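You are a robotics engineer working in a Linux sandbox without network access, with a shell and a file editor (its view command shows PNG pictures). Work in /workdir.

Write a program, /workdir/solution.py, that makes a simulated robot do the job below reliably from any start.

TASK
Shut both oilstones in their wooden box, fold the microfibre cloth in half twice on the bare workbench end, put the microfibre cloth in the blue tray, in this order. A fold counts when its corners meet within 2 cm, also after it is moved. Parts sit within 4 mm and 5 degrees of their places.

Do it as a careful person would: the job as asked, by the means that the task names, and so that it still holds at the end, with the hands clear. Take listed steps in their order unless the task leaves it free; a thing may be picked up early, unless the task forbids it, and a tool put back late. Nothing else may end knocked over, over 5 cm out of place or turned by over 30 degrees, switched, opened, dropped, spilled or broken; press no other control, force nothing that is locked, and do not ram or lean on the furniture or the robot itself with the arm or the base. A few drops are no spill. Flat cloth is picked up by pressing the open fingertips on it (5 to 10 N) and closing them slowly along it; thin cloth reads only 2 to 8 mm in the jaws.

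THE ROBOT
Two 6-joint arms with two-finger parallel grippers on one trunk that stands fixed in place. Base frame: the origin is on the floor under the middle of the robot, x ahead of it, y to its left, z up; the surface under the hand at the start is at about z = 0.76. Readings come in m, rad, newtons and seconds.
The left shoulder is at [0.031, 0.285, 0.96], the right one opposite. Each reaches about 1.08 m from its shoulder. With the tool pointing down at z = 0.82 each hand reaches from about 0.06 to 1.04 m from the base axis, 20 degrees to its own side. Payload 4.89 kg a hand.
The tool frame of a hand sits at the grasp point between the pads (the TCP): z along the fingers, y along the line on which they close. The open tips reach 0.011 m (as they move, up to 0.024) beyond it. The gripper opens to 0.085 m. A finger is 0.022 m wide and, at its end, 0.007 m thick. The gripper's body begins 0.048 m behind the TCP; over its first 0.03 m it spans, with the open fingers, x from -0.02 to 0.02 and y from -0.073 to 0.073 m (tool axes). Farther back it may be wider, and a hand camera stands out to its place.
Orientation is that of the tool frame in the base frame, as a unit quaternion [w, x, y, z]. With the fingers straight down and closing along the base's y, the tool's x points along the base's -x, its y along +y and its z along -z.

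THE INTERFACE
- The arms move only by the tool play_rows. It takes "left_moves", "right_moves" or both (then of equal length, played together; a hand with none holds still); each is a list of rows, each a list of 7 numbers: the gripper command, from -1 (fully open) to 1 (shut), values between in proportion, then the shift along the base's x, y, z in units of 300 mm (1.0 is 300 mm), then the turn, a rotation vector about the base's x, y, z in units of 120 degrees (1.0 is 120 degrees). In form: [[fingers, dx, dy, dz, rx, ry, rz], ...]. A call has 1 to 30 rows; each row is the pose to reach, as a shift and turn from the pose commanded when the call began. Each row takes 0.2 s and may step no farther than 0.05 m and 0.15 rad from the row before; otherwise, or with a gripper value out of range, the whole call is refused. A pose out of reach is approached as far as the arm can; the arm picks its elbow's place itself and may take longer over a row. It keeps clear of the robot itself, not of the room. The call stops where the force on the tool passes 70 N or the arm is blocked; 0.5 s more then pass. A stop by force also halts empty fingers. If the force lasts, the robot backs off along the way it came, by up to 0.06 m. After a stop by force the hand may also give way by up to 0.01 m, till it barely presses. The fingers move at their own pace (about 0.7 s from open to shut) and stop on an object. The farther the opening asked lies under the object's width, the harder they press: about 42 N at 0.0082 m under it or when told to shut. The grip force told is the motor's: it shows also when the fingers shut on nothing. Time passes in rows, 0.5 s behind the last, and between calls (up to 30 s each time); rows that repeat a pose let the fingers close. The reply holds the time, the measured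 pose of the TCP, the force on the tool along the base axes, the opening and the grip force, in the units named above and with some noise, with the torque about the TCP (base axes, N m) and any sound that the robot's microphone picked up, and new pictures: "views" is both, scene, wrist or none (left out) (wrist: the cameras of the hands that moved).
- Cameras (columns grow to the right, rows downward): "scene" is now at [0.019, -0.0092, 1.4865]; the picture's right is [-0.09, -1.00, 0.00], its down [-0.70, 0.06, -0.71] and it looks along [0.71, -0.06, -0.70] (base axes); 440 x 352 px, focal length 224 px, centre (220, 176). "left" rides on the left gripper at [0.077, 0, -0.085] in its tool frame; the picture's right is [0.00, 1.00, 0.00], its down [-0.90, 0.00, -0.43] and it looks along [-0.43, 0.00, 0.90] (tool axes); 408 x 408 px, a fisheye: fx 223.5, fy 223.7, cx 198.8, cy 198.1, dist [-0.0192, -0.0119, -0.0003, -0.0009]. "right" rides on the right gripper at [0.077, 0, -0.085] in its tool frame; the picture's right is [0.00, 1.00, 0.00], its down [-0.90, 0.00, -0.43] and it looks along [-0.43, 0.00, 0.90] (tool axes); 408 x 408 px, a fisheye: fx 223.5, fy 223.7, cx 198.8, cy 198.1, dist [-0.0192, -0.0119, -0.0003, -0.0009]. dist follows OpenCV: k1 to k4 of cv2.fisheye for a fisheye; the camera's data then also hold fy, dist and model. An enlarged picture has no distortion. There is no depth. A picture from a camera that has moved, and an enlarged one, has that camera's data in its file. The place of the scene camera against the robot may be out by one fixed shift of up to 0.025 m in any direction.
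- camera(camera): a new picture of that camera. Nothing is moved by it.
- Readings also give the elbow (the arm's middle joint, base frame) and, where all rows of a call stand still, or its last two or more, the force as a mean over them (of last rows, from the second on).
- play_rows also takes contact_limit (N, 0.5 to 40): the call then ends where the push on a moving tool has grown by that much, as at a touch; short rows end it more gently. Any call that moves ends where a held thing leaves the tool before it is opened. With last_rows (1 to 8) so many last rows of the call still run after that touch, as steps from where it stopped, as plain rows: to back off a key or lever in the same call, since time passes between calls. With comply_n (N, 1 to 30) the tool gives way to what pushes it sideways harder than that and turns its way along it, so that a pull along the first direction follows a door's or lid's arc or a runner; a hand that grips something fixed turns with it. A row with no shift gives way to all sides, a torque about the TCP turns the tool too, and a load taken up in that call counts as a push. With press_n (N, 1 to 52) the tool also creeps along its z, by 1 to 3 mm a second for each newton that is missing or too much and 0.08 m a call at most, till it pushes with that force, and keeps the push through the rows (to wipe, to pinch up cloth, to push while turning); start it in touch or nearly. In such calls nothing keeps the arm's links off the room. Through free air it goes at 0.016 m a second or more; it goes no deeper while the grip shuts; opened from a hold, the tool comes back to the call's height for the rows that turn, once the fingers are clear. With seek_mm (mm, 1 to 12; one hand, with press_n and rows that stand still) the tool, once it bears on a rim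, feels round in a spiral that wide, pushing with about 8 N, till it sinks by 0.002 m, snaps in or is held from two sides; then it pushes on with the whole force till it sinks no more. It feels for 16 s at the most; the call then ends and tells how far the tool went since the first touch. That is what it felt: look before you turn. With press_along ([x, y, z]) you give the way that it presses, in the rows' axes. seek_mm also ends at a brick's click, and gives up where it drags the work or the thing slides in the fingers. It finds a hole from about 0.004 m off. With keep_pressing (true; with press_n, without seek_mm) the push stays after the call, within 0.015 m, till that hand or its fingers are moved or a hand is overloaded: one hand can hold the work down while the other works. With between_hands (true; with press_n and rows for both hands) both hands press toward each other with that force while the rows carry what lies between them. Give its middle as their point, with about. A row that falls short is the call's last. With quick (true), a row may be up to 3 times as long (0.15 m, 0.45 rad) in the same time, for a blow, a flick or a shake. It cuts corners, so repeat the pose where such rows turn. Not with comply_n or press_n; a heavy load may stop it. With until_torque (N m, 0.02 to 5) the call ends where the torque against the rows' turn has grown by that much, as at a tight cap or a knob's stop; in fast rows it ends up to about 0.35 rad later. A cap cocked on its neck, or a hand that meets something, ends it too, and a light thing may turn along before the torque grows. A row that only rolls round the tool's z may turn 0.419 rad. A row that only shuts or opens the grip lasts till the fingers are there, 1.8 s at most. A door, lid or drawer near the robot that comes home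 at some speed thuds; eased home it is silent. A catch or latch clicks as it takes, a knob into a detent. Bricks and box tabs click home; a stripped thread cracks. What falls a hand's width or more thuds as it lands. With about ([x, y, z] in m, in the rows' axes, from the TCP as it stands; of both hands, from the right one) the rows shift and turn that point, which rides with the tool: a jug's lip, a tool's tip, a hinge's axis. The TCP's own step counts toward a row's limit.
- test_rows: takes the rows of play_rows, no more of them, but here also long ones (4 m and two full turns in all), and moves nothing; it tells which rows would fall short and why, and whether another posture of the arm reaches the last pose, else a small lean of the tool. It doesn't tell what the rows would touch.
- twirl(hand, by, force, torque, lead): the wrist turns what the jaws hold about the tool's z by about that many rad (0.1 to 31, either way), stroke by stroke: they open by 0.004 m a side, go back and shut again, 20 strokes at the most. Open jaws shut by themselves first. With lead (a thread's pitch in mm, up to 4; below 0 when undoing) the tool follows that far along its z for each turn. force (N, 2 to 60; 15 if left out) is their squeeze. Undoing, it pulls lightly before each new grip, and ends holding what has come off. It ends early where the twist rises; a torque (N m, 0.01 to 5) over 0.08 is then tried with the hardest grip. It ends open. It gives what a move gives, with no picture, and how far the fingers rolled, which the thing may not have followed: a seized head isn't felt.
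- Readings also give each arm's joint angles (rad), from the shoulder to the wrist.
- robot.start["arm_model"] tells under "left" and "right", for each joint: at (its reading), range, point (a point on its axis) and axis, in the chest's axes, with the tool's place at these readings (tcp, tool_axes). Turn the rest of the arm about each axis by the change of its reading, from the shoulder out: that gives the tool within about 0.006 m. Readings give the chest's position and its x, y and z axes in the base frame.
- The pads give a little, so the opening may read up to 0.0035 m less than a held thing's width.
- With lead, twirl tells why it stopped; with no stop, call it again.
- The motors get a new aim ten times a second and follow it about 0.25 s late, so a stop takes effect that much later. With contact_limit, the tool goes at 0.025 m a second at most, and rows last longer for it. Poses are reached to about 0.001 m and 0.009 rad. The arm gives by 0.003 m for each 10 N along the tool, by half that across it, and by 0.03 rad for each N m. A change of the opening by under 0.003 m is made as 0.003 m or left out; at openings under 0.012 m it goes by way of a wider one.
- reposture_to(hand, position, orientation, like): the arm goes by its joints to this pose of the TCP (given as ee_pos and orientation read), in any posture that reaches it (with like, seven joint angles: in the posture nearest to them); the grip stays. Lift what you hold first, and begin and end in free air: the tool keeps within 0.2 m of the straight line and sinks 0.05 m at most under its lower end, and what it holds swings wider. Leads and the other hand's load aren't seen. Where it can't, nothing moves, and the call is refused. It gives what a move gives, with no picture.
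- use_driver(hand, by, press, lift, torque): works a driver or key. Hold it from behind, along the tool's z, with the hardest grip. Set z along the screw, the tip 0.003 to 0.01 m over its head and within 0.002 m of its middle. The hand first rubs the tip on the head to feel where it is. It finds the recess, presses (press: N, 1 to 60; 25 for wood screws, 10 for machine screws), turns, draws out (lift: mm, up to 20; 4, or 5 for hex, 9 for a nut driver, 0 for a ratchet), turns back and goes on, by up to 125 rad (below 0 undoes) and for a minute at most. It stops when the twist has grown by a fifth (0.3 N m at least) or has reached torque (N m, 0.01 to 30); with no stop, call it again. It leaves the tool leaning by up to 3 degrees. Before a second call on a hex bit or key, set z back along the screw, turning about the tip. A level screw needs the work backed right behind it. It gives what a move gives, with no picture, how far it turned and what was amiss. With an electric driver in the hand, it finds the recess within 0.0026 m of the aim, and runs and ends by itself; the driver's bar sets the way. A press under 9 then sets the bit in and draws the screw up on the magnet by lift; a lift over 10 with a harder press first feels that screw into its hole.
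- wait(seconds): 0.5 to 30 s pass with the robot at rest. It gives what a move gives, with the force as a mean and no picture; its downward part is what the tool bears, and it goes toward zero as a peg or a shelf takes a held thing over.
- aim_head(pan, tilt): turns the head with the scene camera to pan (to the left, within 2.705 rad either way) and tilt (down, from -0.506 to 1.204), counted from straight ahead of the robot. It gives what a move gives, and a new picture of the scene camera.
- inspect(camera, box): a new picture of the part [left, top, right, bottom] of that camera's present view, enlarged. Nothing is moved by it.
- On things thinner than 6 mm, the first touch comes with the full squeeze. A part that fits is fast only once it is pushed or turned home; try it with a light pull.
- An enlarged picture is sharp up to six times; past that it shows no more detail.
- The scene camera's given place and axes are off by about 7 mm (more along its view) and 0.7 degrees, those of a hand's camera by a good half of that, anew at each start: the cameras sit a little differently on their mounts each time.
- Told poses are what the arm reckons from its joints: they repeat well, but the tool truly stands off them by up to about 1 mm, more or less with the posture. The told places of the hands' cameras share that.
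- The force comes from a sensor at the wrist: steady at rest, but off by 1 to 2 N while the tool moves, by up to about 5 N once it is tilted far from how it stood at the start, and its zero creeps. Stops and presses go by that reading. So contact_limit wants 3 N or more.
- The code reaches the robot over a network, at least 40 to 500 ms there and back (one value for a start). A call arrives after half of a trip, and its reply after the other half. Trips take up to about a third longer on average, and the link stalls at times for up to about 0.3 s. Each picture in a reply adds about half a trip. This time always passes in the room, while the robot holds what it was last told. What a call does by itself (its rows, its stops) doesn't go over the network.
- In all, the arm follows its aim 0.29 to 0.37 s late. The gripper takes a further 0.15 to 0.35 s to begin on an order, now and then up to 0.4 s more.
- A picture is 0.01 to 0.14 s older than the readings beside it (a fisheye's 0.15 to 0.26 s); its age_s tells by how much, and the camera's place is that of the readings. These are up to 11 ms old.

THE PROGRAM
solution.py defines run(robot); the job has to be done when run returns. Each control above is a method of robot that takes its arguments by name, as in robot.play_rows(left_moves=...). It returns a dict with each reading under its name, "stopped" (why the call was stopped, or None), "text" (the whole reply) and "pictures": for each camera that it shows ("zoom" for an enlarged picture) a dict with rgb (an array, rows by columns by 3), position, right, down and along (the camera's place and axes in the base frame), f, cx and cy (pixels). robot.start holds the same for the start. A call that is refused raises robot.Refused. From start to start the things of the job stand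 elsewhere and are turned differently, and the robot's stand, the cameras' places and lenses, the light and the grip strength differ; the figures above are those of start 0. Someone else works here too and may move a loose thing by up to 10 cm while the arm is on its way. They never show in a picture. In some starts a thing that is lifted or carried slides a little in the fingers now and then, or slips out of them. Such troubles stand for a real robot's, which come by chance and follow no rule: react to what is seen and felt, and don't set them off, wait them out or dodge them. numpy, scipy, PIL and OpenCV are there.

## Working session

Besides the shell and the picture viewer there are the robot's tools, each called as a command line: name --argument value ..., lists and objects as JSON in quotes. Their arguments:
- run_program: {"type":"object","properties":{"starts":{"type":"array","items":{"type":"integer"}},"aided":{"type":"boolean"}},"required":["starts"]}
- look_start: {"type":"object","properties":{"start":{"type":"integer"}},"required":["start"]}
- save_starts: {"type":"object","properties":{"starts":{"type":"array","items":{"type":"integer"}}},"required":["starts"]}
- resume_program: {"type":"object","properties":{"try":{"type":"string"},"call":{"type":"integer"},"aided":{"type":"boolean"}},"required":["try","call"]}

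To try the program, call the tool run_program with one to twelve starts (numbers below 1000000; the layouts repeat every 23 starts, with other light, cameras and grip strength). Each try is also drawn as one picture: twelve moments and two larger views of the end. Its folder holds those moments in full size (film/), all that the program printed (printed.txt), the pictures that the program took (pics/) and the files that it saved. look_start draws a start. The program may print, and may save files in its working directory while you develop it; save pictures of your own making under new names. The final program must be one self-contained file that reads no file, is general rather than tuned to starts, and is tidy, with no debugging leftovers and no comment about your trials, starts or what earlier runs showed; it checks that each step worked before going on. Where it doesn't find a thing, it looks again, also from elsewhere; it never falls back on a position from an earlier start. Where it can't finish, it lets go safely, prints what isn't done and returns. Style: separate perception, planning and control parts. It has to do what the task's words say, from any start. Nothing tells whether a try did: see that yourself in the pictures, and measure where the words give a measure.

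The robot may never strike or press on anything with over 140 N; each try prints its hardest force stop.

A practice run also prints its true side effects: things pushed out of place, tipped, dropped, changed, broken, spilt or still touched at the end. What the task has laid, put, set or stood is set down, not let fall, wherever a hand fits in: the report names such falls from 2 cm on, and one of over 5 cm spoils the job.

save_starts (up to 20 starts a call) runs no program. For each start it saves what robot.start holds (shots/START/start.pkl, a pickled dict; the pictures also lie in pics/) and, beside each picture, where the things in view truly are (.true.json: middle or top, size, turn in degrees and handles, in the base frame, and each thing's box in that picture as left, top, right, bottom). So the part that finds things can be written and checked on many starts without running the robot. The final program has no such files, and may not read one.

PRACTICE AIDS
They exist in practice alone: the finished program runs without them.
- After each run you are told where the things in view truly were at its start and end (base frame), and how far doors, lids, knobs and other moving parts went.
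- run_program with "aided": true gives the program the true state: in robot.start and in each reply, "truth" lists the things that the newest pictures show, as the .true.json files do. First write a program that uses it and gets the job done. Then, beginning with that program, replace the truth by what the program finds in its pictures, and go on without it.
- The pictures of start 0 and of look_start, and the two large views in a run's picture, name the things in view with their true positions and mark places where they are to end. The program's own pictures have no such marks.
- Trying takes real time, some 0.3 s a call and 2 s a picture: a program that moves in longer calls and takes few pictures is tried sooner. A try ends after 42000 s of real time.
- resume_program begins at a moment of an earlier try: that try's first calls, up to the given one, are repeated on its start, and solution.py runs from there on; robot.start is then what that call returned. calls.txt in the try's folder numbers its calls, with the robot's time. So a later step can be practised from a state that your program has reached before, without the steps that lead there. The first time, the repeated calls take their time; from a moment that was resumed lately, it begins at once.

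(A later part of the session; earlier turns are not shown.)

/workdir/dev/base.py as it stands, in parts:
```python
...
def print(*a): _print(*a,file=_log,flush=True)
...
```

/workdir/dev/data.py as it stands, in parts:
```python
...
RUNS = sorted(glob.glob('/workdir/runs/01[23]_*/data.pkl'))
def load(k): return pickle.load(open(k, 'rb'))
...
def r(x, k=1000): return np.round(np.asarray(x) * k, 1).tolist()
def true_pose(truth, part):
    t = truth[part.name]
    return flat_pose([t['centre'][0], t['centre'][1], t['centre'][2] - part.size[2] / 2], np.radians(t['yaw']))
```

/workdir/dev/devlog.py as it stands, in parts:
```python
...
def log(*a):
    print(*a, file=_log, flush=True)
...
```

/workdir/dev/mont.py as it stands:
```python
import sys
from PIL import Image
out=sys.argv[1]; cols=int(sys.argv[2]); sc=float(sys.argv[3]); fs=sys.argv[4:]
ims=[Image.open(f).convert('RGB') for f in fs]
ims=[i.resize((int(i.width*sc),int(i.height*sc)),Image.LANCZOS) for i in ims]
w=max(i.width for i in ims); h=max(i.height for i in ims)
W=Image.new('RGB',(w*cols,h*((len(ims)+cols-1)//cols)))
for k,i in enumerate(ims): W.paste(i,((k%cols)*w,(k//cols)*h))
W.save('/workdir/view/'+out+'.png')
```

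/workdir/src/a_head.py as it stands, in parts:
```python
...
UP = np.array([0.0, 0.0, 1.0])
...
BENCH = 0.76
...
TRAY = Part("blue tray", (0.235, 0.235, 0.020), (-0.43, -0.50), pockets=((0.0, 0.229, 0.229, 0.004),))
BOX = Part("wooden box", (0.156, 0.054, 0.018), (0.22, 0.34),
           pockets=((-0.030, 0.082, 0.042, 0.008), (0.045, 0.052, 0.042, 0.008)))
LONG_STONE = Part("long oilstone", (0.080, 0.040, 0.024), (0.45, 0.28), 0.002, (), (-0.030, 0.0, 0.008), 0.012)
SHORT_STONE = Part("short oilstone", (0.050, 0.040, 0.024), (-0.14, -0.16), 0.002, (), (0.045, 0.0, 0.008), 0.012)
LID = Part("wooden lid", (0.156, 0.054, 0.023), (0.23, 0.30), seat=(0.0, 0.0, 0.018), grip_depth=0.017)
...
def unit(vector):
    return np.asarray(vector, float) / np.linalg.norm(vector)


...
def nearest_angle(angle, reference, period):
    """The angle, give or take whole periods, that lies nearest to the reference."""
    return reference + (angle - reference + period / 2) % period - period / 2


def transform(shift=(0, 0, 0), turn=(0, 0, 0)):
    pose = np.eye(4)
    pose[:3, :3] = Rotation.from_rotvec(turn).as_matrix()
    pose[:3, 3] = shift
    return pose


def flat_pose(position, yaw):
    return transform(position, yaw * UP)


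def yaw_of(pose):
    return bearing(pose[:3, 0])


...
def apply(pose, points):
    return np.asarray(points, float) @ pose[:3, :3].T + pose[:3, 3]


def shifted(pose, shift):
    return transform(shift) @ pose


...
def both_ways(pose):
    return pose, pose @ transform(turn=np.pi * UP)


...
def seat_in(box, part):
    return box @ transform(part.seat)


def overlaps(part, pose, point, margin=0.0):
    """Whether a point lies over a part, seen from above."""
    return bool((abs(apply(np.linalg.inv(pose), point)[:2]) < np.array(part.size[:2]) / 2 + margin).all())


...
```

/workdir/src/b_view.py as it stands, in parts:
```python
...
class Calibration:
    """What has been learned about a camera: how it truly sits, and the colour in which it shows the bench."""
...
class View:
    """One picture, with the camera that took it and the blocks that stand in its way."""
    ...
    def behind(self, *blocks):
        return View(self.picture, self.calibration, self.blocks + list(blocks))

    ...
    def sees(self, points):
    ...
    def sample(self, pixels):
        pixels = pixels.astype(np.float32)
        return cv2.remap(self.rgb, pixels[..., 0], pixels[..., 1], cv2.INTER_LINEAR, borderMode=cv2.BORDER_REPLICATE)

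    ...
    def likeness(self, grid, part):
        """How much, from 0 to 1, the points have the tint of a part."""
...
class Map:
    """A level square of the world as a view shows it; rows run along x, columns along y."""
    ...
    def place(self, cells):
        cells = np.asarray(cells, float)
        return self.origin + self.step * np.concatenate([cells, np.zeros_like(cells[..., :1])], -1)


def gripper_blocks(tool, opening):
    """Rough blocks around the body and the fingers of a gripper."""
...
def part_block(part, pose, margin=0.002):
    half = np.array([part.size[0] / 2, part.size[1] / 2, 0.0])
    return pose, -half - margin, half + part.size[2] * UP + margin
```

```bash
cd /workdir; grep -v '^\[' runs/014_start0/log.txt | head -70 | cut -c1-170; echo; head -40 runs/014_start12/log.txt | cut -c1-170; ls runs/014_start0/pics/*.png | tr '\n' ' '
```

```text
cal right [-1.6, -1.0, -1.4, 9.3, -10.8, 4.5] [0.2  0.31]
   confirm blue tray 0.61 0.35 [692.7, -316.0, 760.0] 89.3
   confirm blue tray 0.66 0.35 [692.0, -317.2, 760.0] -0.6
   confirm blue tray 0.41 0.35 [615.2, -316.2, 760.0] 90.0
   confirm blue tray 0.68 0.43 [692.4, -315.3, 760.0] 89.3
   confirm blue tray 0.47 0.44 [614.3, -314.4, 760.0] 89.4
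   confirm blue tray 0.67 0.42 [693.1, -315.0, 760.0] 89.1
   confirm blue tray 0.69 0.46 [691.8, -316.3, 760.0] 89.5
   confirm blue tray 0.45 0.42 [614.5, -314.6, 760.0] 88.5
spot blue tray [691.8, -316.3, 760.0] 89.5 moved 23.4 ERR ([-1.2, -0.3, 0.0], 0.5, 0)
   confirm wooden box 0.54 0.87 [886.5, -111.4, 760.0] 80.2
   confirm wooden box 0.68 0.92 [885.2, -119.3, 760.0] 80.3
   confirm wooden box 0.62 0.93 [885.1, -120.0, 760.0] -99.7
   confirm wooden box 0.16 0.31 [927.0, -175.4, 760.0] -6.9
   confirm wooden box 0.17 0.31 [926.9, -176.4, 760.0] 172.0
spot wooden box [885.2, -119.3, 760.0] 80.3 moved 17.4 ERR ([0.2, 0.7, 0.0], 0.3, 0)
   confirm long oilstone 0.88 0.48 [643.7, -264.7, 764.0] 91.1
   confirm long oilstone 0.59 0.37 [750.5, -273.6, 764.0] 85.8
spot long oilstone [643.7, -264.7, 764.0] 91.1 moved 70.6 ERR ([0.7, 0.3, 0.0], 0.1, 0)
   confirm long oilstone 0.82 0.78 [643.1, -264.4, 764.0] 91.4
spot long oilstone [643.1, -264.4, 764.0] 91.4 moved 0.7 ERR ([0.1, 0.6, 0.0], 0.4, 0)
take long oilstone lean 0.0 yaws [91.4, 80.3] spare 59.0
   held 0.88 [0.1, -0.1, -0.7] [0.0, 0.3, -0.1]
   confirm wooden box 0.74 0.7 [885.2, -119.4, 760.0] 79.7
spot wooden box [885.2, -119.4, 760.0] 79.7 moved 0.2 ERR ([0.2, 0.6, 0.0], -0.3, 0)
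  over [0.2, -0.4, -0.2, -4.3, 0.2, 0.6] extra tilt 0.0 TRUE ([-0.4, -0.3, 20.0], 0.0, 0)
  down 5 True 7.5
  down 8 True -0.8
check long oilstone 0.72 0.83 [0.8, 0.1, -0.5] [-0.5, -1.4, 0.0] TRUE ([0.6, -0.1, 0.0], 0.0, 0)
   confirm short oilstone 0.85 0.92 [644.3, -368.4, 764.0] 91.9
   confirm short oilstone 0.36 0.96 [552.1, -343.9, 760.0] 89.5
   confirm short oilstone 0.35 0.98 [553.1, -264.3, 760.0] 89.5
   confirm short oilstone 0.35 0.97 [553.4, -240.7, 760.0] 89.3
spot short oilstone [644.3, -368.4, 764.0] 91.9 moved 70.5 ERR ([0.3, -0.4, 0.0], 0.8, 0)
   confirm short oilstone 0.82 0.91 [644.1, -368.2, 764.0] 91.2
   confirm short oilstone 0.35 0.73 [600.2, -479.3, 760.0] 0.1
   confirm short oilstone 0.22 0.74 [522.3, -432.9, 760.0] 89.3
spot short oilstone [644.1, -368.2, 764.0] 91.2 moved 0.3 ERR ([0.1, -0.2, 0.0], 0.2, 0)
take short oilstone lean 0.0 yaws [91.2, 79.7] spare 21.3
   held 0.65 [0.4, -0.1, -0.6] [-0.0, 0.6, 0.0]
   confirm wooden box 0.64 0.59 [884.9, -118.5, 760.0] 80.1
   confirm wooden box 0.58 0.59 [886.1, -111.2, 760.0] 79.9
   confirm wooden box 0.29 0.6 [875.8, -169.2, 760.0] -100.3
spot wooden box [886.1, -111.2, 760.0] 79.9 moved 8.9 ERR ([1.1, 9.8, 0.0], -0.1, 0)
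  over [-0.3, -0.1, -0.2, -5.9, 1.8, -4.2] extra tilt 0.0 TRUE ([8.8, 0.3, 20.0], 0.0, 1)
  down 5 True 8.8
  down 8 True 8.8
  down 12 True 8.9
   held 0.6 [0.0, -0.0, 0.3] [-0.0, 0.6, 0.0]
   confirm wooden box 0.61 0.5 [884.9, -118.7, 760.0] 79.9
   confirm wooden box 0.34 0.51 [888.8, -108.0, 760.0] 76.2
   confirm wooden box 0.18 0.49 [873.3, -166.5, 760.0] -107.3
TROUBLE pack the box is not where it was
   confirm short oilstone 0.76 0.65 [645.8, -368.0, 764.0] 91.2
   confirm short oilstone 0.29 0.97 [557.0, -240.8, 760.0] 88.9
   confirm short oilstone 0.3 0.97 [556.1, -295.7, 760.0] 88.7
   confirm short oilstone 0.22 0.65 [569.8, -478.1, 760.0] 0.1
spot short oilstone [645.8, -368.0, 764.0] 91.2 moved 1.7 ERR ([0.8, 0.0, 0.0], 0.2, 0)
   confirm short oilstone 0.78 0.89 [644.7, -368.1, 764.0] 91.1
   confirm short oilstone 0.35 0.73 [599.7, -479.2, 760.0] -0.5
spot short oilstone [644.7, -368.1, 764.0] 91.1 moved 1.1 ERR ([-0.3, -0.1, 0.0], 0.1, 0)
take short oilstone lean 0.0 yaws [91.1, 79.9] spare 16.9
   held 0.59 [0.4, -0.1, -0.8] [-0.0, -0.7, 0.0]
   confirm wooden box 0.61 0.5 [885.0, -118.5, 760.0] 79.9
   confirm wooden box 0.33 0.46 [889.1, -107.8, 760.0] 76.1
   confirm wooden box 0.17 0.46 [873.1, -166.2, 760.0] -107.4
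TROUBLE pack the box is not where it was
   confirm short oilstone 0.75 0.66 [646.0, -367.9, 764.0] 91.4
   confirm short oilstone 0.29 0.97 [556.7, -241.8, 760.0] 88.8
   confirm short oilstone 0.32 0.96 [556.0, -295.8, 760.0] 88.6

[1 scene t=0.0]
[4 right t=5.8]
[6 right t=9.3]
[8 right t=12.7]
[10 right t=16.2]
cal right [-1.4, 0.5, 0.5, 2.4, -7.9, -9.8] [0.13 0.24]
[12 right t=21.8]
   confirm blue tray 0.59 0.4 [833.2, -401.7, 760.0] 10.5
   confirm blue tray 0.26 0.43 [820.1, -331.9, 760.0] 10.5
[14 right t=24.1]
   confirm blue tray 0.63 0.41 [832.4, -402.5, 760.0] 10.6
   confirm blue tray 0.29 0.43 [819.1, -331.0, 760.0] 10.7
[16 right t=26.9]
   confirm blue tray 0.63 0.46 [833.6, -400.1, 760.0] 10.5
   confirm blue tray 0.28 0.48 [819.0, -319.2, 760.0] 9.4
[18 right t=30.2]
   confirm blue tray 0.64 0.33 [835.3, -400.6, 760.0] 10.6
[20 right t=33.0]
   confirm blue tray 0.58 0.48 [831.0, -400.9, 760.0] 10.7
   confirm blue tray 0.28 0.48 [813.5, -315.9, 760.0] 12.9
   confirm blue tray 0.35 0.38 [846.6, -486.9, 760.0] 10.5
[22 right t=36.8]
   confirm blue tray 0.57 0.42 [834.0, -402.7, 760.0] 10.7
   confirm blue tray 0.29 0.37 [823.1, -344.0, 760.0] 10.6
EXCEPTION Traceback (most recent call last):
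  File "solution.py", line 942, in dev_run
    try: body(Spy(robot))
         ~~~~^^^^^^^^^^^^
  File "solution.py", line 948, in body
    bench.survey(); Packing(rig, bench).run(); log('DONE', rig.reading['time_s'])
    ~~~~~~~~~~~~^^
  File "solution.py", line 739, in survey
    self.locate(TRAY)
    ~~~~~~~~~~~^^^^^^
  File "solution.py", line 773, in locate
    raise Trouble(f"the {part.name} is not to be seen")
<run_path>.Trouble: the blue tray is not to be seen

runs/014_start0/pics/000_left.png runs/014_start0/pics/000_right.png runs/014_start0/pics/000_scene.png runs/014_start0/pics/001_scene.png runs/014_start0/pics/005_right.png runs/014_start0/pics/007_right.png runs/014_start0/pics/010_right.png runs/014_start0/pics/012_right.png runs/014_start0/pics/015_right.png runs/014_start0/pics/017_right.png runs/014_start0/pics/020_right.png runs/014_start0/pics/022_right.png runs/014_start0/pics/025_right.png runs/014_start0/pics/027_right.png runs/014_start0/pics/030_right.png runs/014_start0/pics/032_right.png runs/014_start0/pics/035_right.png runs/014_start0/pics/037_right.png runs/014_start0/pics/040_right.png runs/014_start0/pics/043_right.png runs/014_start0/pics/051_right.png runs/014_start0/pics/060_right.png runs/014_start0/pics/063_right.png runs/014_start0/pics/065_right.png runs/014_start0/pics/073_right.png runs/014_start0/pics/082_right.png runs/014_start0/pics/090_right.png runs/014_start0/pics/092_right.png runs/014_start0/pics/099_right.png runs/014_start0/pics/107_right.png runs/014_start0/pics/110_right.png runs/014_start0/pics/117_right.png runs/014_start0/pics/124_right.png runs/014_start0/pics/126_right.png runs/014_start0/pics/133_right.png runs/014_start0/pics/140_right.png runs/014_start0/pics/143_right.png runs/014_start0/pics/152_right.png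 runs/014_start0/pics/154_right.png runs/014_start0/pics/161_right.png 
```

```bash
cd /workdir; python3 dev/mont.py m 4 1.0 runs/014_start0/pics/{015,065,073,092}_right.png $(ls runs/014_start12/pics/*right.png | sed -n '2p;3p;6p;8p')
```

```text
(no output)
```

View /workdir/view/m.png

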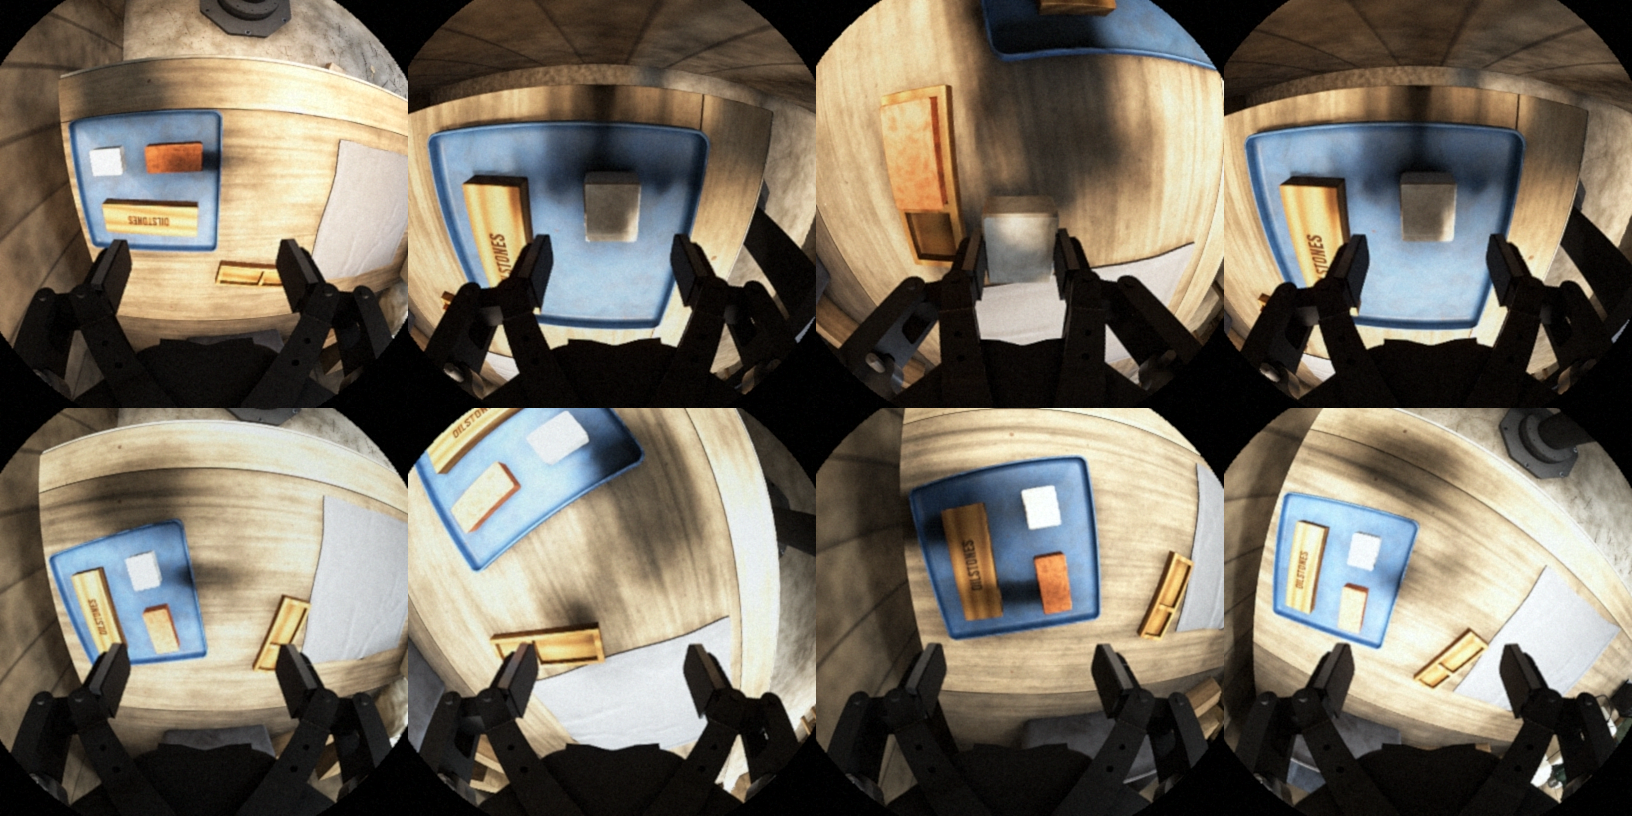

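```bash
cd /workdir; cat > src/d1_parts.py <<'EOF'
def block_edges(middle, size, count=20):
    """Points along the twelve edges of a block: (points, direction, the normals of the two faces that meet)."""
    for along, first, second in ((0, 1, 2), (1, 0, 2), (2, 0, 1)):
        steps = np.linspace(-0.41, 0.41, count // 4 if along == 2 else count)[:, None] * size[along] * np.eye(3)[along]
        for a, b in product((-1, 1), repeat=2):
            normals = a * np.eye(3)[first], b * np.eye(3)[second]
            yield middle + steps + sum(normals) * np.array(size) / 2, np.eye(3)[along], normals


def visible_edges(part, eye):
    """Points on the edges of a part that show clearly to an eye, and the edges' directions, in the part's frame."""
    edges = []
    for points, along, normals in block_edges(part.size[2] / 2 * UP, part.size):
        facing = [(eye - points[0]) @ normal for normal in normals]
        if min(facing) < 0 < max(facing):
            bulge = abs(facing[1]) * normals[0] + abs(facing[0]) * normals[1]
            edges.append((points + part.bevel * (unit(bulge) - sum(normals)), along))
    for middle, length, width, floor in part.pockets:
        centre = np.array([middle, 0.0, (floor + part.size[2]) / 2])
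        edges += [(points, along) for points, along, normals in block_edges(centre, (length, width, part.size[2] - floor))
                  if normals[1][2] > 0]
    return np.concatenate([points for points, _ in edges]), np.concatenate([0 * points + along for points, along in edges])


def edge_marks(view, points, directions, reach, count=6):
    """Across each edge point of a model: (the normal in the picture, offsets of edges there, their strengths)."""
    pixels = view.pixels(points)
    tangents = view.pixels(points + 0.001 * directions) - pixels
    tangents /= np.linalg.norm(tangents, axis=1, keepdims=True) + 1e-9
    normals = tangents[:, ::-1] * (1, -1)
    offsets = np.arange(-reach - 2, reach + 2.1, 0.5)
    lines = pixels[:, None] + offsets[:, None] * normals[:, None]
    profile = np.mean([view.sample(lines + k * tangents[:, None]) for k in (-2.4, -1.2, 0, 1.2, 2.4)], axis=0)
    slope = ndimage.gaussian_filter1d(profile, 1.4, axis=1, order=1) / (ndimage.gaussian_filter1d(profile, 4.0, axis=1) + 12.0)
    strength = 2 * np.hypot(slope.mean(-1), 1.5 * (slope[..., 0] - slope[..., 2]))
    before, here, after = strength[:, :-2], strength[:, 1:-1], strength[:, 2:]
    peaks = np.where((here > before) & (here >= after), here, 0.0)
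    places = offsets[1:-1] + 0.25 * np.clip((after - before) / (2 * here - before - after + 1e-9), -1, 1)
    best = np.argsort(-peaks, axis=1)[:, :count]
    peaks = np.take_along_axis(peaks, best, 1)
    return normals, np.take_along_axis(places, best, 1), peaks ** 2 / (peaks ** 2 + 0.06 ** 2)


def shown_edges(view, part, pose, load):
    """The edge points of a part and of those seated in it that a view can see, in the part's frame."""
    eye, found = apply(np.linalg.inv(pose), view.eye), []
    for solid in (part, *load):
        seat = np.zeros(3) if solid is part else np.array(solid.seat)
        points, directions = visible_edges(solid, eye - seat)
        others = [part_block(other, seat_in(pose, other)) for other in load if other is not solid]
        keep = view.behind(*others).sees(apply(pose, points + seat))
        if solid is not part:
            keep &= points[:, 2] + seat[2] > part.size[2] + 0.002
        found.append((points[keep] + seat, directions[keep]))
    return map(np.concatenate, zip(*found))


def best_change(rates, offsets, strengths, guesses, drift):
    """From many guesses, the change of a pose that puts most model points on edges: (change, share of the points)."""
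    def support(changes, width):
        return strengths * np.exp(-0.5 * ((offsets - (changes @ rates.T)[..., None]) / width) ** 2)

    for width, kept in ((2.5, 150), (1.8, 60), (1.3, 20), (1.0, 5), (0.7, 2), (0.7, 1), (0.7, 1)):
        weights = support(guesses, width)
        weights = weights[np.argsort(-weights.max(-1).sum(-1))[:kept]] / 2
        stiffness = np.einsum("gn,ni,nj->gij", weights.sum(-1), rates, rates, optimize=True) + np.eye(6)
        guesses = np.linalg.solve(stiffness, ((weights * offsets).sum(-1) @ rates - drift)[..., None])[..., 0]
    return guesses[0], support(guesses, 1.0).max(-1).mean()


def fit_edges(views, part, pose, spread, load=()):
    """Move a part, with those seated in it, till its edges lie on edges of the pictures: (pose, share that do).

    The spread tells how far off the pose may be, as shifts and turns about the part's middle."""
    middle, drift = transform(part.size[2] / 2 * UP), np.zeros(6)

    def moved(change):
        return pose @ middle @ transform(*np.split((drift + change) * spread, 2)) @ np.linalg.inv(middle)

    for tries, scatter in ((1000, 1.3), (100, 0.3), (1, 0.0)):
        now, marks = moved(0), []
        for view in views:
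            points, directions = shown_edges(view, part, now, load)
            if len(points):
                flow = np.stack([view.pixels(apply(moved(0.01 * axis), points)) - view.pixels(apply(now, points))
                                 for axis in np.eye(6)], -1).clip(-1, 1) / 0.01
                reach = np.clip(2.5 * scatter * np.linalg.norm(flow, axis=(1, 2)).mean(), 4, 30)
                normals, offsets, strengths = edge_marks(view, apply(now, points), directions @ now[:3, :3].T, reach)
                marks.append((np.einsum("ni,nij->nj", normals, flow), offsets, strengths))
        if sum(len(mark[0]) for mark in marks) < 25:
            return pose, 0.0
        guesses = scatter * np.random.default_rng(0).normal(size=(tries, 6)) * np.linspace(0, 1, tries)[:, None] ** 0.3
        change, share = best_change(*map(np.concatenate, zip(*marks)), guesses, drift)
        drift = drift + change
    return moved(0), share


def lying(shift, turn):
    """The spread of a part that lies flat."""
    return shift, shift, 0.0, 0.0, 0.0, turn


def patches(view, part, centre, span):
    """Places where a view shows a patch of a part's size and tint, best first."""
    step = max(part.size[1] / 24, 0.003)
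    area = Map(view, centre, BENCH + part.size[2] / 2, span + part.size[0], step)
    like = ((view.likeness(area.points, part) - 0.4) * area.seen).astype(np.float32)
    half = np.array(part.size[:2]) / 2
    reach = int(np.hypot(*half) / step) + 5
    grid = np.stack(np.meshgrid(*[np.arange(-reach, reach + 1) * step] * 2, indexing="ij"), -1)
    yaws, scores = np.radians(np.arange(0, 180, 5)), []
    for yaw in yaws:
        beyond = (abs(grid @ flat_pose((0, 0, 0), yaw)[:2, :2]) - half).max(-1) / step
        inside, around = (beyond < 0) & (beyond > -8), (beyond > 1) & (beyond < 4)
        scores.append(cv2.filter2D(like, -1, inside / inside.sum() - around / around.sum(), borderType=cv2.BORDER_CONSTANT))
    best, turn = np.max(scores, axis=0), np.argmax(scores, axis=0)
    tops = np.argwhere((best == ndimage.maximum_filter(best, 9)) & (best > 0.25))
    return [flat_pose(area.place((i, j)) - part.size[2] / 2 * UP, yaws[turn[i, j]])
            for i, j in sorted(tops, key=lambda top: -best[tuple(top)])]


def tint_share(view, part, pose):
    """How much of a part's top a view shows in the part's tint."""
    spots = np.array(list(product(np.linspace(-0.45, 0.45, 12), np.linspace(-0.45, 0.45, 12), [1.0]))) * part.size
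    spots = apply(pose, spots.reshape(12, 12, 3))
    seen = view.sees(spots)
    return view.likeness(spots, part)[seen].sum() / max(seen.sum(), seen.size / 2)


def marker(part, load):
    """What shows best of a part and its load."""
    return LID if LID in load else LONG_STONE if LONG_STONE in load else part


def confirm(view, part, guess, load=()):
    """Fit a part that lies flat near a guess: (pose, share of its edges that show; 0 if the tint is wrong)."""
    pose, share = fit_edges([view], part, guess, lying(0.005, 0.06), load)
    top = marker(part, load)
    tinted = tint_share(view, top, pose if top is part else seat_in(pose, top))
    log('   confirm', part.name, round(share, 2), round(tinted, 2), r(pose[:3, 3]), r(yaw_of(pose), 57.3))
    return pose, share * (tinted > 0.25)


def find(view, part, centre, span, floor, load=()):
    """The best fit of a part that lies flat in a square about a centre; floor tells the height under a point."""
    top, fits = marker(part, load), [(None, 0.0)]
    for pose in patches(view, top, centre, span)[:4]:
        pose = shifted(pose, (floor(pose[:3, 3]) - BENCH) * UP)
        for guess in both_ways(pose)[:2 if part is BOX else 1]:
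            fits.append(confirm(view, part, guess if top is part else guess @ transform((-top.seat[0], 0, 0)), load))
    return max(fits, key=lambda fit: fit[1])


def held_pose(view, part, guess):
    """The pose of a part in the fingers, where it may have slid or swung; None if it does not show there."""
    pose, share = fit_edges([view], part, guess, (0.003, 0.0005, 0.004, 0.003, 0.06, 0.003))
    log('   held', round(share, 2), r((np.linalg.inv(guess) @ pose)[:3, 3]), r(Rotation.from_matrix((np.linalg.inv(guess) @ pose)[:3, :3]).as_rotvec(), 57.3))
    return pose if share > 0.5 else None


EOF
cd dev; cat > t_find.py <<'EOF'
from data import *
import time
np.set_printoptions(suppress=True, linewidth=200)
M = pickle.load(open('mounts.pkl','rb'))
def cases():
    for k in RUNS:
        for d in load(k):
            if d['cam']=='right' and d['tag'].split()[0] in ('cal','box','pre','side','after'):
                yield k[14:-9]+' '+d['tag'], View(d['picture'], M[k,'right'], gripper_blocks(d['tool'], d['width'])), d['truth'], d['tool']
    for k in sorted(glob.glob('/workdir/runs/01[4-5]_*/shots.pkl')):
        for d in load(k)[:20]:
            if d['cam']=='right' and d['mount'].any(): yield k[14:-10]+' '+str(d['n']), View(d['picture'], Calibration(d['mount'], d['wood']), d['blocks']), d['truth'], d['tool']
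C = list(cases()); t0=time.time(); n=0
for part, want in ((TRAY,()), (BOX,()), (BOX,(LONG_STONE,)), (BOX,(LONG_STONE,SHORT_STONE)), (LONG_STONE,()), (SHORT_STONE,()), (LID,())):
  good=[]; bad=[]; margin=[]
  for name, v, T, tool in C:
      if part.name not in T or BOX.name not in T: continue
      t = true_pose(T, part); box = true_pose(T, BOX)
      P = [p for p in (LONG_STONE, SHORT_STONE, LID) if p.name in T]
      held = [p for p in P if true_pose(T,p)[2,3] > .785]
      ld = tuple(p for p in P if p not in held and np.linalg.norm((true_pose(T,p)-seat_in(box,p))[:3,3])<.004)
      if part in held or part in ld or (part is BOX and ld != want): continue
      if part is not BOX: ld = ()
      v = v.behind(*[part_block(p, true_pose(T,p)) for p in held])
      tray = true_pose(T, TRAY) if TRAY.name in T else None
      floor = lambda p: BENCH + (.004 if part is not TRAY and tray is not None and overlaps(TRAY, tray, p) else 0)
      vis = v.sees(apply(t, np.array([[a,b,1] for a in np.linspace(-.5,.5,5) for b in (-.5,.5)])*part.size)).mean() >= (.5 if held and part is BOX else .9)
      if not vis or np.linalg.norm((v.eye-t[:3,3])[:2]) > .17: continue
      F = []
      lib.confirm0 = getattr(lib, 'confirm0', lib.confirm)
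      def spy(*a):
          f = lib.confirm0(*a); F.append(f); return f
      lib.confirm = spy; find(v, part, t[:3,3], .35, floor, ld); n+=1
      g=[0]; b=[0]; eg=None
      for p, sh in F:
        e = np.linalg.norm((p-t)[:2,3]); a = abs(nearest_angle(yaw_of(p)-yaw_of(t),0,{BOX:2*np.pi,TRAY:np.pi/2}.get(part,np.pi)))
        if e<.005 and a<.06: g.append(sh); eg=e
        else: b.append(sh); bad.append((sh, e*1000, a*57))
      if max(g)>0: good.append((max(g), eg*1000, max(g)-max(b)))
      if max(g)<=max(b)+.04: print('  miss', part.name, name, [(round(float(f[1]),2), r(np.linalg.norm((f[0]-t)[:2,3]))) for f in F])
  print(part.name, len(want), len(good), len(bad)); print(np.percentile(good,[0,5,50,100],axis=0).T.round(2).tolist()); print('bad', np.round(sorted(bad,key=lambda b:-b[0])[:6],2).tolist())
print((time.time()-t0)/n)
EOF
python3 t_find.py
```

```text
blue tray 0 25 21
[[0.59, 0.59, 0.67, 0.72], [0.06, 0.36, 1.17, 3.29], [0.1, 0.12, 0.3, 0.7]]
bad [[0.52, 93.76, 1.27], [0.51, 66.95, 2.02], [0.51, 73.7, 1.18], [0.49, 74.73, 1.16], [0.49, 70.98, 0.11], [0.47, 74.0, 2.8]]
  miss wooden box 012_start4 side long oilstone [(0.76, 5.5), (0.61, 5.6), (0.39, 51.3), (0.36, 50.6), (0.26, 48.8), (0.27, 46.9)]
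  miss wooden box 013_start14 side long oilstone [(0.48, 216.4), (0.5, 207.7), (0.76, 6.1), (0.6, 6.1), (0.5, 51.1), (0.35, 45.1), (0.24, 57.4), (0.27, 47.2)]
  miss wooden box 013_start16 side long oilstone [(0.62, 6.0), (0.76, 5.8), (0.2, 52.6), (0.21, 47.1)]
  miss wooden box 013_start18 side long oilstone [(0.64, 6.5), (0.73, 6.4), (0.24, 47.3), (0.22, 47.2), (0.57, 329.0), (0.61, 329.2), (0.22, 60.2), (0.22, 60.3)]
  miss wooden box 013_start44 cal [(0.67, 6.3), (0.8, 6.3), (0.47, 237.8), (0.47, 237.7), (0.3, 215.7), (0.24, 214.9)]
  miss wooden box 013_start44 side long oilstone [(0.41, 228.5), (0.41, 229.4), (0.6, 5.5), (0.74, 5.4), (0.24, 45.2), (0.25, 43.6), (0.44, 50.1), (0.41, 50.3)]
wooden box 0 20 120
[[0.66, 0.69, 0.76, 0.81], [0.18, 0.2, 0.61, 1.92], [0.1, 0.1, 0.13, 0.17]]
bad [[0.8, 6.34, 0.43], [0.76, 5.48, 0.51], [0.76, 6.11, 0.1], [0.76, 5.84, 0.26], [0.74, 5.41, 0.29], [0.73, 6.43, 0.03]]
  miss wooden box 012_start11 side wooden lid [(0.35, 66.8), (0.36, 3.1)]
  miss wooden box 013_start0 side short oilstone [(0.66, 11.1), (0.33, 48.6)]
  miss wooden box 013_start0 after short oilstone [(0.53, 3.0), (0.39, 61.3), (0.24, 51.6), (0.23, 60.8), (0.24, 30.2), (0.24, 12.9)]
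  miss wooden box 013_start14 after long oilstone [(0.72, 1.3), (0.68, 59.1)]
  miss wooden box 013_start49 side short oilstone [(0.32, 69.5), (0.28, 13.1), (0.26, 58.4), (0.25, 0.7)]
wooden box 1 20 46
[[0.68, 0.71, 0.76, 0.9], [0.13, 0.19, 0.69, 2.66], [0.03, 0.05, 0.19, 0.44]]
bad [[0.74, 71.01, 178.04], [0.7, 58.56, 178.7], [0.68, 59.07, 178.8], [0.66, 11.07, 0.98], [0.65, 0.42, 178.57], [0.65, 58.8, 178.84]]
  miss wooden box 012_start4 side wooden lid [(0.76, 10.6), (0.37, 49.6)]
  miss wooden box 013_start14 after short oilstone [(0.69, 0.7), (0.68, 59.7)]
wooden box 2 8 10
[[0.68, 0.68, 0.77, 0.85], [0.36, 0.4, 0.72, 2.4], [0.01, 0.05, 0.15, 0.31]]
bad [[0.76, 10.61, 0.98], [0.73, 59.59, 178.9], [0.68, 59.68, 178.37], [0.66, 58.77, 178.72], [0.6, 59.04, 178.93], [0.58, 59.85, 178.75]]
  miss long oilstone 012_start11 pre long oilstone [(0.7, 13.5)]
  miss long oilstone 013_start16 pre long oilstone [(0.7, 10.4), (0.59, 149.7), (0.64, 132.6)]
  miss long oilstone 014_start0 28 []
  miss long oilstone 014_start12 12 [(0.85, 0.2), (0.88, 206.8)]
long oilstone 0 48 18
[[0.76, 0.79, 0.91, 0.97], [0.19, 0.22, 0.71, 1.75], [-0.03, 0.15, 0.88, 0.97]]
bad [[0.88, 206.79, 24.08], [0.83, 210.63, 24.54], [0.74, 96.22, 2.65], [0.72, 95.34, 3.93], [0.7, 10.38, 0.27], [0.7, 13.52, 0.16]]
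  miss short oilstone 012_start11 pre wooden lid [(0.59, 18.6), (0.48, 19.6), (0.36, 158.4), (0.54, 201.6)]
  miss short oilstone 013_start14 pre short oilstone [(0.74, 13.2)]
  miss short oilstone 014_start0 28 [(0.53, 133.1), (0.43, 205.5), (0.63, 153.6), (0.45, 194.1)]
short oilstone 0 46 118
[[0.71, 0.75, 0.88, 0.95], [0.1, 0.18, 0.77, 1.77], [0.08, 0.26, 0.43, 0.94]]
bad [[0.74, 13.17, 0.29], [0.7, 98.0, 1.06], [0.69, 119.46, 1.8], [0.64, 96.69, 86.41], [0.63, 153.58, 3.13], [0.61, 212.55, 65.69]]
  miss wooden lid 013_start0 pre long oilstone [(0.0, 1.6)]
  miss wooden lid 013_start36 pre wooden lid [(0.91, 0.8), (0.89, 226.9), (0.48, 74.5), (0.0, 88.6)]
  miss wooden lid 014_start0 34 []
wooden lid 0 49 88
[[0.74, 0.8, 0.91, 0.97], [0.11, 0.29, 0.85, 3.98], [0.02, 0.11, 0.42, 0.97]]
bad [[0.89, 226.94, 28.66], [0.84, 241.34, 6.51], [0.82, 244.62, 78.61], [0.76, 283.73, 15.81], [0.74, 233.43, 65.91], [0.72, 239.08, 6.45]]
0.19368449982176436
```

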